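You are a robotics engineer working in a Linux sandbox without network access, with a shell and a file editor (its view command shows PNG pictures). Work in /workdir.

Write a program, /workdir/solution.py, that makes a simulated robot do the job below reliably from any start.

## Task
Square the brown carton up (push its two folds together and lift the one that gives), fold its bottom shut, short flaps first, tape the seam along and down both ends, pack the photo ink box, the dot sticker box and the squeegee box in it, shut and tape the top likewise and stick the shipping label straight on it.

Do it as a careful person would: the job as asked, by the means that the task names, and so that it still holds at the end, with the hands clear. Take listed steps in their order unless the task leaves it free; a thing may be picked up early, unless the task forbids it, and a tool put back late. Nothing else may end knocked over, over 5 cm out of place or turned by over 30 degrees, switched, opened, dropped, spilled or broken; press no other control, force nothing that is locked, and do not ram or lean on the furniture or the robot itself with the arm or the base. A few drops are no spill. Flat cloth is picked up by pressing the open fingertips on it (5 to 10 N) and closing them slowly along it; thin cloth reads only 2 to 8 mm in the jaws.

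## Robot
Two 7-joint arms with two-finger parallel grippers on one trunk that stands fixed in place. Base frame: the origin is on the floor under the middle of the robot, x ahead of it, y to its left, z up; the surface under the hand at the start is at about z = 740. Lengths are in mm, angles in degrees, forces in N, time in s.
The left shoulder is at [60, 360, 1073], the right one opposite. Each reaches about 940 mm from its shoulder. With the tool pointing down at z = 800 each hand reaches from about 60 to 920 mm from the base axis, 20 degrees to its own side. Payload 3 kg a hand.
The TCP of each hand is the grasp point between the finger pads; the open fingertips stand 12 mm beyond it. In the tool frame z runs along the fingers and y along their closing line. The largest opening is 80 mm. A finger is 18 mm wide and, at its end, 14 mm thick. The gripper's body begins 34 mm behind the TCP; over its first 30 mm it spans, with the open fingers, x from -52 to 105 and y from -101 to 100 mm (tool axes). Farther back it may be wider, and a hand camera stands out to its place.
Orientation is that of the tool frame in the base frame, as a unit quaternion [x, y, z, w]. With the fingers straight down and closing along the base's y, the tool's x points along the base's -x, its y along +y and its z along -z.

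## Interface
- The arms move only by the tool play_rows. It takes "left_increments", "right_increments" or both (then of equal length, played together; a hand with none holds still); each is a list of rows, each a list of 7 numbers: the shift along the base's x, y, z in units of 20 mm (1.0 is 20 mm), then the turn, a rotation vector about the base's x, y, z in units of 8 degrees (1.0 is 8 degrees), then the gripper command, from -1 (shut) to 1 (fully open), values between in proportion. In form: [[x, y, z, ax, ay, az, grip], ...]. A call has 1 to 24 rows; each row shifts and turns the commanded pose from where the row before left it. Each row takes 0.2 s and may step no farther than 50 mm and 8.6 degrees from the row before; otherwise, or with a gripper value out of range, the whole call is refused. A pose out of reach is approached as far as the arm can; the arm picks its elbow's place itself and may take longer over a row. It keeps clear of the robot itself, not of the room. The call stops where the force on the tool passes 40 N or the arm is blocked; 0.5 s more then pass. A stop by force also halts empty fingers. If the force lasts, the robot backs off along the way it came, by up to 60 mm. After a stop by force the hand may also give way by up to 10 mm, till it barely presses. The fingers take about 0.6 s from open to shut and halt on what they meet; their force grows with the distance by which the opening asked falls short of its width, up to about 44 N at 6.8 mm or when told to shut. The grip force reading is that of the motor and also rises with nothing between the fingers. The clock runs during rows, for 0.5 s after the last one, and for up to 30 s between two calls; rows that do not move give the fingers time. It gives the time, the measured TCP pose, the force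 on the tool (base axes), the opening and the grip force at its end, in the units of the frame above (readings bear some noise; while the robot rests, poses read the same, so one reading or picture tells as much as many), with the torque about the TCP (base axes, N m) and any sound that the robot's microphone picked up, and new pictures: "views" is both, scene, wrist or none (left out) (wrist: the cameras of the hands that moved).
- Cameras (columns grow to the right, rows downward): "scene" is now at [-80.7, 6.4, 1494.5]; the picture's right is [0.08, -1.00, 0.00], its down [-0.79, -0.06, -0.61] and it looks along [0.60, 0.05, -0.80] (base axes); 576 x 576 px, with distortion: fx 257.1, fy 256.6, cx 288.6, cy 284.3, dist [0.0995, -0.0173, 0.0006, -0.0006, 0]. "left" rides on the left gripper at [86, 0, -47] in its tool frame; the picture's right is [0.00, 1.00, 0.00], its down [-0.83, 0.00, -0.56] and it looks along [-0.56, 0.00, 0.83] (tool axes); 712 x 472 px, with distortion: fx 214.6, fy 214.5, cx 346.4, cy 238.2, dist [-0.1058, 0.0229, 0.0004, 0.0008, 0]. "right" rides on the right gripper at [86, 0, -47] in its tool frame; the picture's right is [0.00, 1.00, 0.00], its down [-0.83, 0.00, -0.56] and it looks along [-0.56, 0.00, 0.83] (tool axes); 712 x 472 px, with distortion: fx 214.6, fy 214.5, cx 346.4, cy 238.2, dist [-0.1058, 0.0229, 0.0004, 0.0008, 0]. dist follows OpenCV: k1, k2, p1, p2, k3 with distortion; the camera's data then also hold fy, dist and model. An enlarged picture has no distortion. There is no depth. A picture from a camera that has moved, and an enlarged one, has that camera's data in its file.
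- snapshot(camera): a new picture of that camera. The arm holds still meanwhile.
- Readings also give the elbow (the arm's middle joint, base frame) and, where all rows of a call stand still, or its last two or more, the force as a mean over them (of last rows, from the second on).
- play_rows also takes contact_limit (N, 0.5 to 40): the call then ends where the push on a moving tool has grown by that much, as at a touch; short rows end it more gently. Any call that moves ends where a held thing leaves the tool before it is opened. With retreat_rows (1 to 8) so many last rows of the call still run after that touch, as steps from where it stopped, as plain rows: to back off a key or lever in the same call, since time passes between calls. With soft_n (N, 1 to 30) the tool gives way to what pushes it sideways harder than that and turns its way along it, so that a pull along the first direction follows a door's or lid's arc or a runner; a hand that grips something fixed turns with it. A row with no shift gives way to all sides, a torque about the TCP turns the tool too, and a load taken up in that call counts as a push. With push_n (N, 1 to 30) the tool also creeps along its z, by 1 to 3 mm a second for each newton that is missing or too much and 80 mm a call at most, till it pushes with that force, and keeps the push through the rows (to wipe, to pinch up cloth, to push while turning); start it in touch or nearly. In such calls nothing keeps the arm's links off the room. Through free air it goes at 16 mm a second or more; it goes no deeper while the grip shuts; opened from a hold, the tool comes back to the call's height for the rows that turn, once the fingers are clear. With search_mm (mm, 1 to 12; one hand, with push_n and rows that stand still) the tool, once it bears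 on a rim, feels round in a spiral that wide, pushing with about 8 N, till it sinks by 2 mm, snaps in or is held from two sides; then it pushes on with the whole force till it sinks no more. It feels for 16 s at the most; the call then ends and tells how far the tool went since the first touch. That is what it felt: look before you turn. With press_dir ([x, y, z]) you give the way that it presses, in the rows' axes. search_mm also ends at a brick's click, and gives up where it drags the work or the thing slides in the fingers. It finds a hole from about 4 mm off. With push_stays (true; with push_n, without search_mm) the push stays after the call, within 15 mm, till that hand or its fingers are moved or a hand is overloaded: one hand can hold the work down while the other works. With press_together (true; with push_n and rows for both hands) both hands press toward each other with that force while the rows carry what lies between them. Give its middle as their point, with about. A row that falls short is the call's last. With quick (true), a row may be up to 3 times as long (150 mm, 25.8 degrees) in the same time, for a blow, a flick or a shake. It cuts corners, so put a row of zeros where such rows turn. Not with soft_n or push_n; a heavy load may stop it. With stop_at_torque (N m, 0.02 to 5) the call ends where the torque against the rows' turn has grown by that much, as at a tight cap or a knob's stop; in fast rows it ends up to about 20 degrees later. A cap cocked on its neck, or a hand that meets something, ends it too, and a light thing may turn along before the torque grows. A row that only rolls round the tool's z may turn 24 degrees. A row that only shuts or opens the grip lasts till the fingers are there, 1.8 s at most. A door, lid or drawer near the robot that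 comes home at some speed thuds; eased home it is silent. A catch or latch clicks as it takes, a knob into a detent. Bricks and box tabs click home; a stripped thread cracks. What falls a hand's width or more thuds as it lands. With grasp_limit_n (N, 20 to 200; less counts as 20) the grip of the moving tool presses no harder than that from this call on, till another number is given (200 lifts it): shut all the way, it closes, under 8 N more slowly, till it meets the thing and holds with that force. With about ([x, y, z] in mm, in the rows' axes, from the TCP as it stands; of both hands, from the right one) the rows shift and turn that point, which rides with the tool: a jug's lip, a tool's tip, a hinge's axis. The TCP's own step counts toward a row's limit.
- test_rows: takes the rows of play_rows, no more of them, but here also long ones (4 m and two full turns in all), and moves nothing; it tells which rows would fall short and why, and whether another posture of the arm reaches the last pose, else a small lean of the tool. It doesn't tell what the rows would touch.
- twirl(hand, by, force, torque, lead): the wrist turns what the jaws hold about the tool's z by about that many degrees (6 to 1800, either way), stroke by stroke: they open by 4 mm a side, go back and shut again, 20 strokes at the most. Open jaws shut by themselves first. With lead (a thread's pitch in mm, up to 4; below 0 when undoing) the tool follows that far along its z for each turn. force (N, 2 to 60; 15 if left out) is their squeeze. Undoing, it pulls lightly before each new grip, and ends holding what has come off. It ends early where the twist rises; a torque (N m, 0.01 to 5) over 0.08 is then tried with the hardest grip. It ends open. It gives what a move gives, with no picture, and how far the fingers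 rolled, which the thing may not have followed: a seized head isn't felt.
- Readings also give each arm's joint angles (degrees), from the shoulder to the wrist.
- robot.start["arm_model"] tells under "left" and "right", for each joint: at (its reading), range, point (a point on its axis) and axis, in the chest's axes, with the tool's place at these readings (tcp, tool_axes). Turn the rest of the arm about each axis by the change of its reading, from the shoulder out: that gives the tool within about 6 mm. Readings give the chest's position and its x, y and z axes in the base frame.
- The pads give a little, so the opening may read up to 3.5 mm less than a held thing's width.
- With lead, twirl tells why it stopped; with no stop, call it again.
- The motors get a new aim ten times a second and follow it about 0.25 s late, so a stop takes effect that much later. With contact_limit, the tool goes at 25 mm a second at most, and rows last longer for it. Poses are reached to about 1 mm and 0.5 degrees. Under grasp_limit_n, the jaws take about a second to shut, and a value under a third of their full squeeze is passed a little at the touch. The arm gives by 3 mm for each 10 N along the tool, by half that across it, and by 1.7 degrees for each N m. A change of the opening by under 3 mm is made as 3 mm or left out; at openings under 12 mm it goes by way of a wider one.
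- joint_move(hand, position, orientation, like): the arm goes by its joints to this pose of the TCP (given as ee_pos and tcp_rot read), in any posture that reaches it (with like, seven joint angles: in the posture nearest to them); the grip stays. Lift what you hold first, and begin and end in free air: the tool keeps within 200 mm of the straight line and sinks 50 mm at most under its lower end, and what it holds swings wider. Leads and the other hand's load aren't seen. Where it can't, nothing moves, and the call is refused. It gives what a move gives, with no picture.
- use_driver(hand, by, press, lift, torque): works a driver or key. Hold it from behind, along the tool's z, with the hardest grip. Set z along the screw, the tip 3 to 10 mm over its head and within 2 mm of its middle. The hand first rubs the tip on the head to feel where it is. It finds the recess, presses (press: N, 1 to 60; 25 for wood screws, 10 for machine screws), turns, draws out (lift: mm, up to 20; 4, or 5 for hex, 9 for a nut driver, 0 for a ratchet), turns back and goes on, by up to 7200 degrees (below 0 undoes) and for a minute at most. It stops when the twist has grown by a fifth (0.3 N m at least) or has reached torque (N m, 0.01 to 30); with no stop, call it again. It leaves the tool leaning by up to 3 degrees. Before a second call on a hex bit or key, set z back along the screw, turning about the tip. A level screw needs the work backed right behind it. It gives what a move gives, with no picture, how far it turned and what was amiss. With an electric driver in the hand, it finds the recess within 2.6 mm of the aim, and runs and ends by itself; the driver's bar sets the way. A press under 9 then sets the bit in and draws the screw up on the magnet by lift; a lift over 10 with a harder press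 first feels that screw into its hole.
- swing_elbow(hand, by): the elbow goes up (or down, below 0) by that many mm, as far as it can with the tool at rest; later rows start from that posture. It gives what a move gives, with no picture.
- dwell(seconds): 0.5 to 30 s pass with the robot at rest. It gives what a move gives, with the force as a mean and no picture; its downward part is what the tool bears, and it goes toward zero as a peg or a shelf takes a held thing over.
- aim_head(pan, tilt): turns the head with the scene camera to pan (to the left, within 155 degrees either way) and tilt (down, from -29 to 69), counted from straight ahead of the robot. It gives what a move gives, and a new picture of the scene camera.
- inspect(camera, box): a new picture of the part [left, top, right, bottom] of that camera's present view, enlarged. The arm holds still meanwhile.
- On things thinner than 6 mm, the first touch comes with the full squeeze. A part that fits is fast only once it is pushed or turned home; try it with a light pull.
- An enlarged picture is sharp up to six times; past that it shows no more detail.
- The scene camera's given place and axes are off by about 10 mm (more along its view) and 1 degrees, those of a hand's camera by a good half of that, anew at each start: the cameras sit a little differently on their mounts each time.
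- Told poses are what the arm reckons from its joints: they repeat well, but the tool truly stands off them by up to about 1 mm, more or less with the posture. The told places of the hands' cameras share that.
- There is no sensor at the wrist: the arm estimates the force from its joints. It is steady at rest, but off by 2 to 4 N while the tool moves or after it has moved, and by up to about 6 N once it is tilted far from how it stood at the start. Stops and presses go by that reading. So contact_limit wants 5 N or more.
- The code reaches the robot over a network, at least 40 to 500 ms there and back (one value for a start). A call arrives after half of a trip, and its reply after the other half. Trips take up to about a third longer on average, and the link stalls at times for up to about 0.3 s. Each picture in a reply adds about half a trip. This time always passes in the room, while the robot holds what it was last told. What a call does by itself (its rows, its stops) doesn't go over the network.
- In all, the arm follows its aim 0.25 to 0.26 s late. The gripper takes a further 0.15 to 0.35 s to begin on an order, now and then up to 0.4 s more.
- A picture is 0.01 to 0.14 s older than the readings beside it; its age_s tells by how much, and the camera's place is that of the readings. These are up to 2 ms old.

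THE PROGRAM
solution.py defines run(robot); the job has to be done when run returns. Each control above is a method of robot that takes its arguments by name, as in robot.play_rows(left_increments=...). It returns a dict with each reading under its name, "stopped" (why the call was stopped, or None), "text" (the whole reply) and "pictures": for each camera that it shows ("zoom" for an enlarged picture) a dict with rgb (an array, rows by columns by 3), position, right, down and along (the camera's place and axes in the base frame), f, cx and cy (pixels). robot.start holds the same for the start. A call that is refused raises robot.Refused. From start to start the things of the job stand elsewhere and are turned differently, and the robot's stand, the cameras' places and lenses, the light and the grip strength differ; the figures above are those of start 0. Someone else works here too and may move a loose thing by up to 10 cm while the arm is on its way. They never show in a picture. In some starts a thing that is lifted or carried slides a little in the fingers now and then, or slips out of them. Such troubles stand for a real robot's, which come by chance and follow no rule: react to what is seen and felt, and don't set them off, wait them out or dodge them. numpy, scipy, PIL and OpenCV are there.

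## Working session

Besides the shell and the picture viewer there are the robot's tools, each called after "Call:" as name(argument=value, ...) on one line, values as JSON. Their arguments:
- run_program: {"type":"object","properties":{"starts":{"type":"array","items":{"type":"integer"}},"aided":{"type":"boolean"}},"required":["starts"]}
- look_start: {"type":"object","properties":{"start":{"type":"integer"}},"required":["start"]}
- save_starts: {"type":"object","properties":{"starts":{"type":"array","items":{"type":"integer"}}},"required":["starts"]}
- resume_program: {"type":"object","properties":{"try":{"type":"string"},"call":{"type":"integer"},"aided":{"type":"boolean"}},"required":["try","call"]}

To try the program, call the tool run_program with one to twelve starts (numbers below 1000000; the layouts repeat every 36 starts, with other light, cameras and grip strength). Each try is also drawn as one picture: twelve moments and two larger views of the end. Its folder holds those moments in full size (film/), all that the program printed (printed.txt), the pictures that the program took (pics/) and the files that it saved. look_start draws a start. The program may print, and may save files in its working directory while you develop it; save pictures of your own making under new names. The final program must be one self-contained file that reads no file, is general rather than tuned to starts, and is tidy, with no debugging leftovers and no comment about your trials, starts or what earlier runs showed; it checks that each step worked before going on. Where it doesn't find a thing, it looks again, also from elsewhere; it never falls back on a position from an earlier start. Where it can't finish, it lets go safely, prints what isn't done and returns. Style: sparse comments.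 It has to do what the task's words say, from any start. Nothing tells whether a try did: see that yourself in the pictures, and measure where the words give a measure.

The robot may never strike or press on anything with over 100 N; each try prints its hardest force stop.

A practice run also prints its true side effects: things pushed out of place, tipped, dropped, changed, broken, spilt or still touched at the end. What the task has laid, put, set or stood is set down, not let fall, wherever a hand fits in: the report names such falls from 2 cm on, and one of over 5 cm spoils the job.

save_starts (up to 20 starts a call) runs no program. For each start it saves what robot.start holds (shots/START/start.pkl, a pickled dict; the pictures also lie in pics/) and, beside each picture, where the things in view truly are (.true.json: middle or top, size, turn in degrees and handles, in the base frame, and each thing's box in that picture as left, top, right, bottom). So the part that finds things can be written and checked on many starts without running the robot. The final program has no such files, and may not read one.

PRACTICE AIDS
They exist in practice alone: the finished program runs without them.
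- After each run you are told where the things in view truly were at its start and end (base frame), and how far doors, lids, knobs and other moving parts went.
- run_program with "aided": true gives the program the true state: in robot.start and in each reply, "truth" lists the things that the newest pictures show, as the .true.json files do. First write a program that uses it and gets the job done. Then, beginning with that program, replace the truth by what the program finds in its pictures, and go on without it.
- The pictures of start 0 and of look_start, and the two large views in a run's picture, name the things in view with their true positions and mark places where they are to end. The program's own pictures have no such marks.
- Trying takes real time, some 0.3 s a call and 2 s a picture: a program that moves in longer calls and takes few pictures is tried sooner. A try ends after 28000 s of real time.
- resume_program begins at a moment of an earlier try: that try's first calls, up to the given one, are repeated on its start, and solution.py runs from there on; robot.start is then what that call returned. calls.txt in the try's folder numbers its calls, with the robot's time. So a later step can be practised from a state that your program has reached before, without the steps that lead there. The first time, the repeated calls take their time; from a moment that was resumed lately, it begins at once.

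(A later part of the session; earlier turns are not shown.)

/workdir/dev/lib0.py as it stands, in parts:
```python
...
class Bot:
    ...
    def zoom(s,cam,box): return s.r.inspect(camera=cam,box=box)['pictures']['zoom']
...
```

```bash
cd /workdir
head -30 runs/044_start1/printed.txt | cut -c1-150; ls runs/044_start1/pics | grep png | tr '\n' ' '; python3 - <<'E'
import glob,cv2,numpy as np
f=sorted(glob.glob('/workdir/runs/044_start1/pics/*right.png')); z=sorted(glob.glob('/workdir/runs/044_start1/pics/*zoom.png'))
a=np.vstack([np.hstack([cv2.imread(f[i]) for i in r]) for r in ((0,1),(4,8))])
b=np.hstack([cv2.resize(cv2.imread(z[i]),(474,474)) for i in (3,5,-1)]); b=np.pad(b,((0,0),(0,2),(0,0)))
cv2.imwrite('/workdir/pics/m.png',np.vstack([a,b]))
E
```

```text
 [491.0, -319.0, 866.0] -54.0 90 kbf90 ktf1 kw92 fbf90 lbf90 ltf-1 lw88 rbf90
  ready left direct -0 False
   jm 29 of 30 [  57.   20.    2.  114.  120.   -4. -117.]
t194.2 l [454.3, -133.6, 958.6] F[-2  3  0] w0 
  q [  60.   20.   -0.  115.  119.   -3. -116.]
  ready right direct 18 False
  q [  72   37  -17  105  137    7 -128] [ -66   81   75   91  -38   87 -109]
t202.4 l [483.2, -174.3, 849.0] F[-3  2 -1] w80 | r [626.5, -379.5, 849.1] F[-1  1  0] w80 
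t203.9 l [484.5, -176.6, 848.7] F[-9 12  1] w80 | r [624.6, -378.4, 849.5] F[ 5 -6 -1] w80 
t214.8 l [552.8, -236.3, 839.9] F[-3 10 -1] w80 | r [651.2, -462.6, 842.1] F[ 3 -6 -1] w80 
flip [672.0, -320.0, 800.0] -68.0 87 kbf90 ktf1 kw92 ftf0 lbf90 ltf-1 lw88 rbf90 rtf-0 rw88
t217.0 l [552.9, -236.8, 833.4] F[-3  7  0] w80 | r [651.6, -462.9, 833.4] F[ 2 -3  0] w80 
t218.4 l [549.2, -230.2, 832.9] F[-3  1 -1] w80 | r [654.1, -468.2, 833.0] F[0 2 0] w80 
  q [ 46  50   8  84 127  10  38] [-53  63  44  79   1  86  52]
flipped [671.0, -319.0, 792.0] -68.0 90 ktf1 kw92 ftf0 lbf90 ltf-1 lw88 rbf90 rtf-0 rw88
[ 600.5 -350.   740. ] [ 600.97979746 -347.84776311  740.        ]
== flip call 113 real 58
  ready left direct 14 False
   jm 30 of 30 [ 62.  48. -20.  60.  15.  75.  66.]
t225.4 l [550.3, -225.8, 995.3] F[ 2  1 -2] w80 
  q [ 60.  47. -18.  60.  14.  74.  66.]
  ready right direct 21 False
  q [ 60  52 -16  66  14  64  66] [-64  37  58 113 -40  52  -7]
t235.7 l [527.3, -168.3, 833.0] F[-3  4  2] w80 | r [675.0, -536.5, 832.9] F[ 2 -3  4] w79 
out [672.0, -321.0, 792.0] -69.0 90 ktf1 kw92 ftf0 lbf90 ltf-119 lw88 rbf90 rtf-117 rw88
t238.3 l [532.5, -181.9, 895.1] F[-2  2 -1] w80 | r [669.9, -522.4, 895.6] F[0 0 0] w80 
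flared [671.0, -320.0, 792.0] -69.0 90 ktf1 kw92 ftf0 lbf90 ltf-63 lw88 rbf90 rtf-61 rw88
  ready left direct 28 True
  ready right direct -36 False
   jm -18 of -18 [-63.  73.  95. 108. -76.  80. 114.]
132_scene.png 133_zoom.png 144_zoom.png 149_zoom.png 156_zoom.png 160_zoom.png 170_zoom.png 173_zoom.png 184_right.png 188_right.png 191_right.png 192_zoom.png 201_right.png 206_right.png 209_right.png 210_zoom.png 218_right.png 222_right.png 225_right.png 226_zoom.png 
```

View /workdir/pics/m.png

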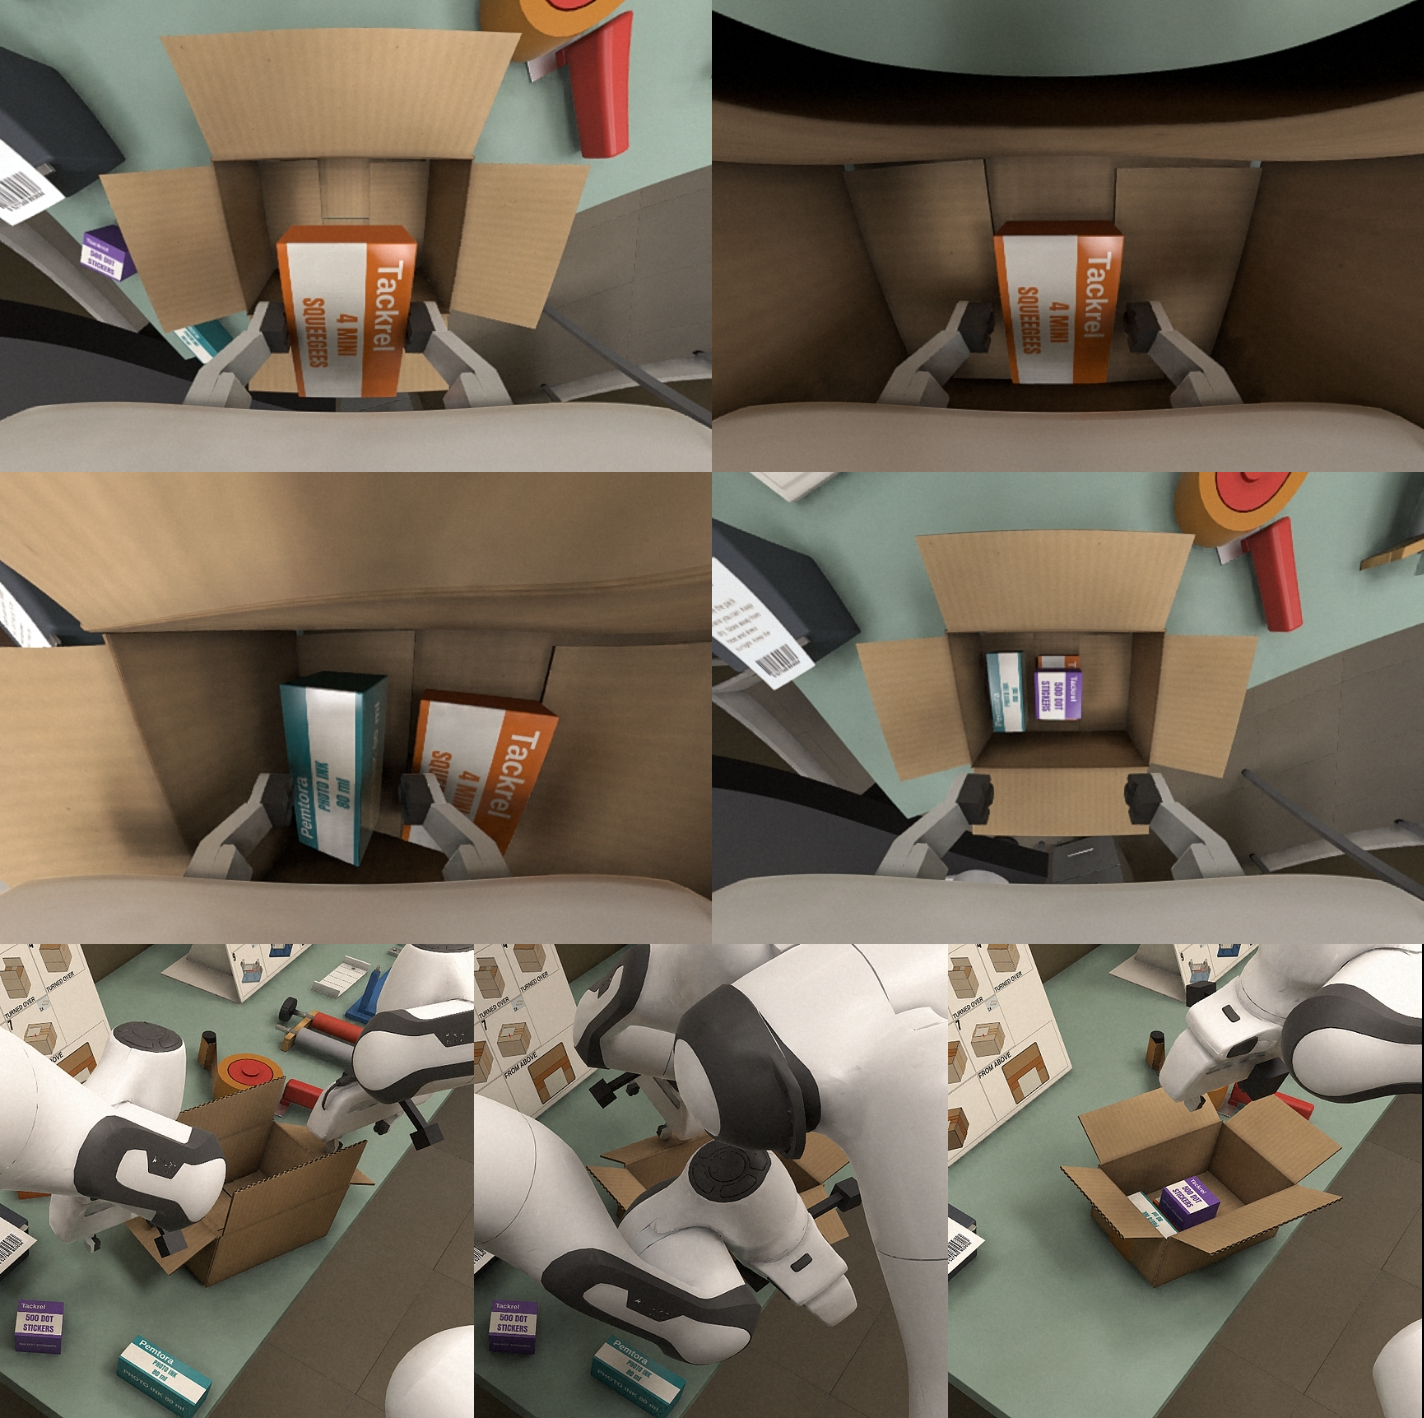

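```bash
cd /workdir; ls; ls st dev
```

```text
__pycache__
dev
old
p.py
p_old.py
pics
runs
shots
solution.py
st
start0
tab.py
dev:
bik.py
cam.py
col.py
corners.json
fake.py
kin.py
lg.py
lib0.py
mk.sh
mont.py
off.py
plan.py
tc.json
z.sh

st:
10_erect.py
20_long.py
30_gun.py
40_tape.py
50_flip.py
60_pack.py
99_run.py
```

```bash
cd /workdir; cat dev/mk.sh; wc -l dev/*.py st/*.py; cat dev/lib0.py dev/kin.py dev/plan.py dev/col.py
```

```text
cd /workdir; cat st/*.py > p.py; cat dev/lib0.py dev/kin.py dev/cam.py dev/plan.py dev/col.py p.py > solution.py; python3 -m py_compile solution.py && echo built
  112 dev/bik.py
   77 dev/cam.py
   27 dev/col.py
   35 dev/fake.py
   37 dev/kin.py
    7 dev/lg.py
   70 dev/lib0.py
   14 dev/mont.py
   58 dev/off.py
   79 dev/plan.py
  104 st/10_erect.py
   22 st/20_long.py
   24 st/30_gun.py
   42 st/40_tape.py
   23 st/50_flip.py
   41 st/60_pack.py
    2 st/99_run.py
  774 total
import numpy as np, cv2, json, math, time
T00=time.time()
from scipy.spatial.transform import Rotation as Rot
A=lambda *v: np.array(v,float)
def unit(v):
    v=np.asarray(v,float); return v/np.linalg.norm(v)
def Rz(a): return Rot.from_euler('z',a,degrees=True).as_matrix()
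def Rax(ax,a): return Rot.from_rotvec(unit(ax)*np.radians(a)).as_matrix()
def frame(z,x):
    z=unit(z); x=unit(np.asarray(x,float)-z*np.dot(x,z)); return np.column_stack([x,np.cross(z,x),z])
DOWN=frame([0,0,-1],[-1,0,0])
def ease(n):
    w=np.minimum(1,np.minimum((np.arange(n)+1)/2.0,(n-np.arange(n)-0.5)/2.5)); return np.cumsum(w)/w.sum()
class Bot:
    def __init__(s,robot):
        s.r=robot; s.last=robot.start
        if 'left_ee_pos' not in s.last: s.last=robot.dwell(seconds=0.5)
        s.grip={h:s.last[h+'_grip_width'] for h in ('left','right')}
        s.cmd={h:(s.pos(h),s.rot(h)) for h in ('left','right')}
        s.n=0; s.quiet=False; s.strict=True
        st=robot.start if 'arm_model' in robot.start else __import__('pickle').load(open('/workdir/shots/0/start.pkl','rb'))
        s.arm={h:Arm(st['arm_model'][h],np.array(st['chest position'])) for h in s.cmd}
    def pos(s,h): return np.array(s.last[h+'_ee_pos'])
    def rot(s,h): return Rot.from_quat(s.last[h+'_tcp_rot']).as_matrix()
    def force(s,h): return np.array(s.last[h+'_wrist_force'])
    def play(s,W,**kw):
        rows={}
        for h,w in W.items():
            p0,R0=s.cmd[h]; rows[h]=[]
            for p,R,*g in w:
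                if g and g[0] is not None: s.grip[h]=g[0]
                rows[h].append(list((p-p0)/20)+list(np.degrees(Rot.from_matrix(R@R0.T).as_rotvec())/8)+[float(np.clip(s.grip[h]/40-1,-1,1))]); p0,R0=p,R
            s.cmd[h]=(p0,R0)
        n=len(next(iter(rows.values())))
        for i in range(0,n,24):
            s.last=s.r.play_rows(**{h+'_increments':rows[h][i:i+24] for h in rows},**kw)
            for k in s.last:
                if 'out of reach' in k: print('  REACH',k[:5],s.last[k][:90]); raise RuntimeError('reach')
            if s.last['stopped']: break
        for h in W:
            if s.last['stopped'] or np.linalg.norm(s.pos(h)-s.cmd[h][0])>14 or 'push_n' in kw or 'soft_n' in kw: s.cmd[h]=(s.pos(h),s.rot(h))
        if not s.quiet or s.last['stopped']: s.show(W)
        if s.last['stopped'] and s.strict and 'contact_limit' not in kw: raise RuntimeError('stop')
        return s.last
    def q(s,h): return np.array(s.last[h+'_joint angles'])
    def route(s,h,p,R):
        p0,R0=s.cmd[h]; p=p0 if p is None else np.asarray(p,float); R=R0 if R is None else R
        ax=np.cross(R0[:,2],R[:,2]); sw=ax/(np.linalg.norm(ax)+1e-12)*np.arctan2(np.linalg.norm(ax),R0[:,2]@R[:,2])
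        M=(Rot.from_rotvec(sw).as_matrix()@R0).T@R; tw=np.degrees(np.arctan2(M[1,0],M[0,0]))
        make=lambda tw:lambda k:(p0+(p-p0)*k,Rot.from_rotvec(sw*k).as_matrix()@R0@Rz(tw*k))
        if abs(tw)>70:
            def cost(t):
                n=int((abs(t)+np.degrees(np.linalg.norm(sw)))/25)+2
                Q,err=s.arm[h].track([make(t)(k) for k in np.arange(1,n+1)/n],s.q(h))
                return (err>8)*1000+abs(t)*0.1+max(0,30-s.arm[h].margin(Q[-1])[6])*3
            tw=min((tw,tw-360*np.sign(tw)),key=cost)
        return make(tw),np.linalg.norm(p-p0),np.hypot(tw,np.degrees(np.linalg.norm(sw)))
    def go(s,left=None,right=None,step=45,turn=8.4,hold=0,**kw):
        T={}
        for h,t in (('left',left),('right',right)):
            if t is not None:
                p,R,g=(list(t)+[None,None])[:3]; T[h]=s.route(h,p,R)+(g,)
        need=max(max(t[1]/step,t[2]/turn) for t in T.values())
        n=1
        while np.diff(np.r_[0,ease(n)]).max()*need>1 or (n<3 and need*step>6): n+=1
        return s.play({h:[t[0](k)+(t[3],) for k in np.r_[ease(n),np.ones(hold)]] for h,t in T.items()},**kw)
    def show(s,T=('left','right')):
        print('t%.1f'%s.last['t'],' | '.join('%s %s F%s w%.0f'%(h[0],s.last[h+'_ee_pos'],np.round(s.last[h+'_wrist_force']).astype(int),s.last[h+'_grip_width']) for h in T),(s.last['stopped'] or '')[:70])
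    def zoom(s,cam,box): return s.r.inspect(camera=cam,box=box)['pictures']['zoom']
    def snap(s,cam): return s.r.snapshot(camera=cam)['pictures'][cam]
class Arm:
    def __init__(s,model,chest):
        s.q0=np.array(model['at']); s.lim=np.array(model['range'],float)
        s.P=np.array(model['point'])+chest; s.W=np.array([unit(a) for a in model['axis']])
        s.tcp=np.array(model['tcp'])+chest
        s.R=Rot.from_matrix(np.array(model['tool_axes']).T).as_matrix()
        s.K=[np.array([[0,-w[2],w[1]],[w[2],0,-w[0]],[-w[1],w[0],0]]) for w in s.W]
        s.K2=[k@k for k in s.K]
    def fk(s,q):
        R=np.eye(3); t=np.zeros(3); P=np.empty((7,3)); W=np.empty((7,3))
        a=np.radians(np.asarray(q)-s.q0); sn,cs=np.sin(a),1-np.cos(a)
        for i in range(7):
            P[i]=R@s.P[i]+t; W[i]=R@s.W[i]
            R=R+R@(sn[i]*s.K[i]+cs[i]*s.K2[i]); t=P[i]-R@s.P[i]
        return R@s.tcp+t,R@s.R,P,W
    def ik(s,p,R,q,it=60,center=0.0):
        q=np.array(q,float); mid=s.lim.mean(1); half=(s.lim[:,1]-s.lim[:,0])/2
        for _ in range(it):
            p1,R1,P,W=s.fk(q)
            e=np.r_[(p-p1)/300,Rot.from_matrix(R@R1.T).as_rotvec()]
            J=np.vstack([np.cross(W,p1-P).T/300,W.T])
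            x=(q-mid)/half
            w=1/(1+30*np.clip(abs(x)-0.8,0,1)*5)
            Ji=(J*w).T@np.linalg.inv((J*w)@J.T+2e-3*np.eye(6))
            n=-center*x**5
            dq=Ji@e+n-Ji@(J@n)
            dq*=min(1,0.35/(abs(dq).max()+1e-9))
            q=np.clip(q+np.degrees(dq),s.lim[:,0]+1,s.lim[:,1]-1)
            if abs(dq).max()<2e-4: break
        p1,R1,_,_=s.fk(q)
        return q,np.linalg.norm(p1-p)+300*Rot.from_matrix(R@R1.T).magnitude()
    def margin(s,q): return np.minimum(q-s.lim[:,0],s.lim[:,1]-q)
    def track(s,poses,q):
        Q=[]; worst=0
        for p,R in poses:
            q,e=s.ik(p,R,q,15,0.1); Q.append(q); worst=max(worst,e)
        return np.array(Q),worst
def glide(a,b,round_=False):
    (p0,R0),(p,R)=a[:2],b[:2]
    ax=np.cross(R0[:,2],R[:,2]); sw=ax/(np.linalg.norm(ax)+1e-12)*np.arctan2(np.linalg.norm(ax),R0[:,2]@R[:,2])
    M=(Rot.from_rotvec(sw).as_matrix()@R0).T@R; tw=np.degrees(np.arctan2(M[1,0],M[0,0]))
    if round_: tw-=360*np.sign(tw)
    return (lambda k:(p0+(p-p0)*k,Rot.from_rotvec(sw*k).as_matrix()@R0@Rz(tw*k))),np.linalg.norm(p-p0),np.hypot(tw,np.degrees(np.linalg.norm(sw))),tw
def between(path,round_=False):
    out=[]
    for a,b in zip(path,path[1:]):
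        f,dist,ang,_=glide(a,b,round_ and not out); n=int(max(dist/30,ang/7))+1
        out+=[f(k/n) for k in range(1,n+1)]
    return out or [path[0][:2]]
class Chain:
    def __init__(s,arm,side):
        s.a=arm; s.side=side; s.lo,s.hi=arm.lim.T
        s.seeds=s.lo+(s.hi-s.lo)*np.random.default_rng(0).uniform(0.1,0.9,(160,7))
    def fk(s,q):
        a=s.a; n=len(q); R=np.tile(np.eye(3),(n,1,1)); t=np.zeros((n,3)); P=np.empty((n,7,3)); W=np.empty((n,7,3))
        an=np.radians(q-a.q0)[:,:,None,None]; si,co=np.sin(an),1-np.cos(an)
        for i in range(7):
            P[:,i]=R@a.P[i]+t; W[:,i]=R@a.W[i]
            R=R+R@(si[:,i]*a.K[i]+co[:,i]*a.K2[i]); t=P[:,i]-R@a.P[i]
        return R@a.tcp+t,R@a.R,P,W
    def solve(s,p,R,q,steps,clip=False):
        for k in range(steps+1):
            f=p1,R1,P,W=s.fk(q)
            e=np.hstack([(p-p1)/1000,Rot.from_matrix(R@R1.transpose(0,2,1)).as_rotvec()])
            if k==steps: return q,np.linalg.norm(e*[1000,1000,1000,300,300,300],axis=1),f
            Jt=np.concatenate([np.cross(W,p1[:,None]-P)/1000,W],2)
            dq=(Jt@np.linalg.solve(Jt.transpose(0,2,1)@Jt+1e-5*np.eye(6),e[...,None]))[...,0]
            q=q+np.degrees(dq*np.minimum(1,0.4/(abs(dq).max(1,keepdims=True)+1e-9)))
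            if clip: q=np.clip(q,s.lo+3,s.hi-3)
    def balls(s,f):
        p,R,P,W=f; W=W*np.where(np.arange(7)%2,1,-s.side)[:,None]
        C=[(P[:,2]-k*W[:,2],60) for k in (220,150,80)]+[(P[:,3]+k*W[:,3],60) for k in (-60,0,60)]
        C+=[(P[:,4]-k*W[:,4],60) for k in (300,220)]+[(P[:,4]-k*W[:,4]-75*W[:,5],35) for k in (150,80)]
        C+=[(P[:,5]+k*W[:,5],60) for k in (-70,10)]+[(P[:,6]-k*W[:,6],46) for k in (160,95,30)]
        C+=[(p+R@A(0,y,-70),30) for y in (-75,-25,25,75)]+[(p+R@A(92,0,-62),20)]
        return np.stack([c for c,_ in C],1),A(*[r for _,r in C])
    def follow(s,path,q,other=None):
        score=np.full(len(q),30.0)
        for p,R in path:
            q,err,f=s.solve(p,R,q,2); B,r=s.balls(f)
            score=np.min([score,np.minimum(q-s.lo,s.hi-q).min(1),np.where(err>5,-50,99),(f[2][:,3,2]-950)/5,
                          (np.linalg.norm(f[2][:,3,:2]-A(-110,0),axis=1)-170)/3],0)
            if other is not None:
                score=np.minimum(score,((np.linalg.norm(B[:,:,None]-other[0],axis=3)-r[:,None]-other[1]).min((1,2))-25)/1.5)
        return q,score
    def postures(s,p,R,q):
        Q,err,_=s.solve(p,R,np.vstack([q,s.seeds]),35,True); keep=[]
        for x in Q[err<2]:
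            if all(abs(x-y).max()>6 for y in keep): keep.append(x)
        return np.array(keep).reshape(-1,7)
OTHER={'left':'right','right':'left'}
def chain(b,h):
    if not hasattr(b,'chain'): b.chain={k:Chain(b.arm[k],1 if k=='left' else -1) for k in b.arm}
    return b.chain[h]
def ways(b,h,path,other=None):
    path=[b.cmd[h]]+list(path)
    return max((chain(b,h).follow(between(path,r),b.q(h)[None],other)[1][0]-r*2,r) for r in ((False,True) if abs(glide(*path[:2])[3])>60 else (False,)))
def route(b,h,p,R):
    p0,R0=b.cmd[h]; goal=(p0 if p is None else np.asarray(p,float),R0 if R is None else R)
    r=b.__dict__.pop('round_',None)
    if r is None: r=abs(glide(b.cmd[h],goal)[3])>60 and ways(b,h,[goal])[1]
    return glide(b.cmd[h],goal,r)[:3]
Bot.route=route
def ready(b,h,path,avoid=True,good=14):
    ch=chain(b,h); q=b.q(h); p,R=path[0][:2]; other=None
    if avoid:
        o=chain(b,OTHER[h]); B,r=o.balls(o.fk(b.q(OTHER[h])[None])); other=B[0],r
    direct,round_=ways(b,h,path,other); print('  ready',h,'direct %.0f'%direct,round_)
    if direct<good:
        Q=ch.postures(p,R,q); score=ch.follow(between(path),Q,other)[1]
        for j in np.argsort(np.linalg.norm(Q-q,axis=1)/30-np.minimum(score,26))[:3]:
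            if score[j]<direct+3: break
            print('   jm %.0f of %.0f'%(score[j],score.max()),Q[j].round())
            try: jm(b,h,p,R,Q[j]); round_=False; break
            except b.r.Refused as e: print('   refused',e)
    b.round_=round_; b.go(**{h:path[0]})
def boxpts(lo,hi,d=6):
    g=[np.linspace(a,b,max(2,int((b-a)/d)+1)) for a,b in zip(lo,hi)]
    P=np.stack(np.meshgrid(*g),-1).reshape(-1,3)
    return P[((abs(P-lo)<1e-6)|(abs(P-hi)<1e-6)).any(1)]
def handpts(g):
    F=boxpts((-9,0,-37),(9,1,12),3); F[:,1]=g/2+F[:,1]*np.interp(F[:,2],[-37,12],[25,14])
    cyl=np.array([[44*np.cos(a),44*np.sin(a),z] for a in np.linspace(0,6.28,40) for z in range(-220,-109,6)])
    return dict(finger=np.vstack([F,F*[1,-1,1]]),body=np.vstack([boxpts((-21,-101,-100),(21,100,-35)),boxpts((-31,-45,-110),(31,45,-70))]),block=boxpts((-52,-15,-85),(-30,15,-48),4),
                cam=np.vstack([boxpts((75,-14,-85),(105,14,-50),4),boxpts((21,-6,-80),(75,6,-62),4)]),link7=cyl)
def plates(W,yaw,S=(0,0),L=(0,0),H=101.5):
    # S: left,right short flaps; L: far,near long flaps; angle <0 is outward
    t=-hd(yaw); c=np.cross(t,Z); out={}
    for n,d,e,half,wid,h,a,ln in (('L',t,c,106.75,72,H,S[0],77),('R',-t,c,106.75,72,H,S[1],77),('far',c,t,76.75,105,H+3.5,L[0],76),('near',-c,t,76.75,105,H+3.5,L[1],76)):
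        out[n+'wall']=(W+d*half+Z*(h+3.5)/2,np.column_stack([d,e,Z]),A(1.75,wid+3,(h-3.5)/2))
        u=Z*cs(a)-d*sn(a); out[n+'flap']=(W+d*half+Z*h+u*ln/2,np.column_stack([np.cross(e,u),e,u]),A(1.75,wid,ln/2))
    out['floor']=(W+Z*3.5,np.column_stack([t,c,Z]),A(105,75,3.5))
    return out
def sdf(P,b):
    q=abs((P-b[0])@b[1])-b[2]; return np.linalg.norm(np.maximum(q,0),axis=1)+np.minimum(q.max(1),0)
_H={}
def clear(pose,boxes,n=3,skip=(),extra=None):
    g=round(pose[2]); H=dict(_H.setdefault(g,None) or _H.__setitem__(g,handpts(g)) or _H[g]); r=[]
    if extra is not None: H['item']=extra
    for k,P in H.items():
        P=pose[0]+P@pose[1].T
        r+=[(int(round(sdf(P,b).min())),k,m) for m,b in boxes.items() if (k,m) not in skip]
    return sorted(r)[:n]
```

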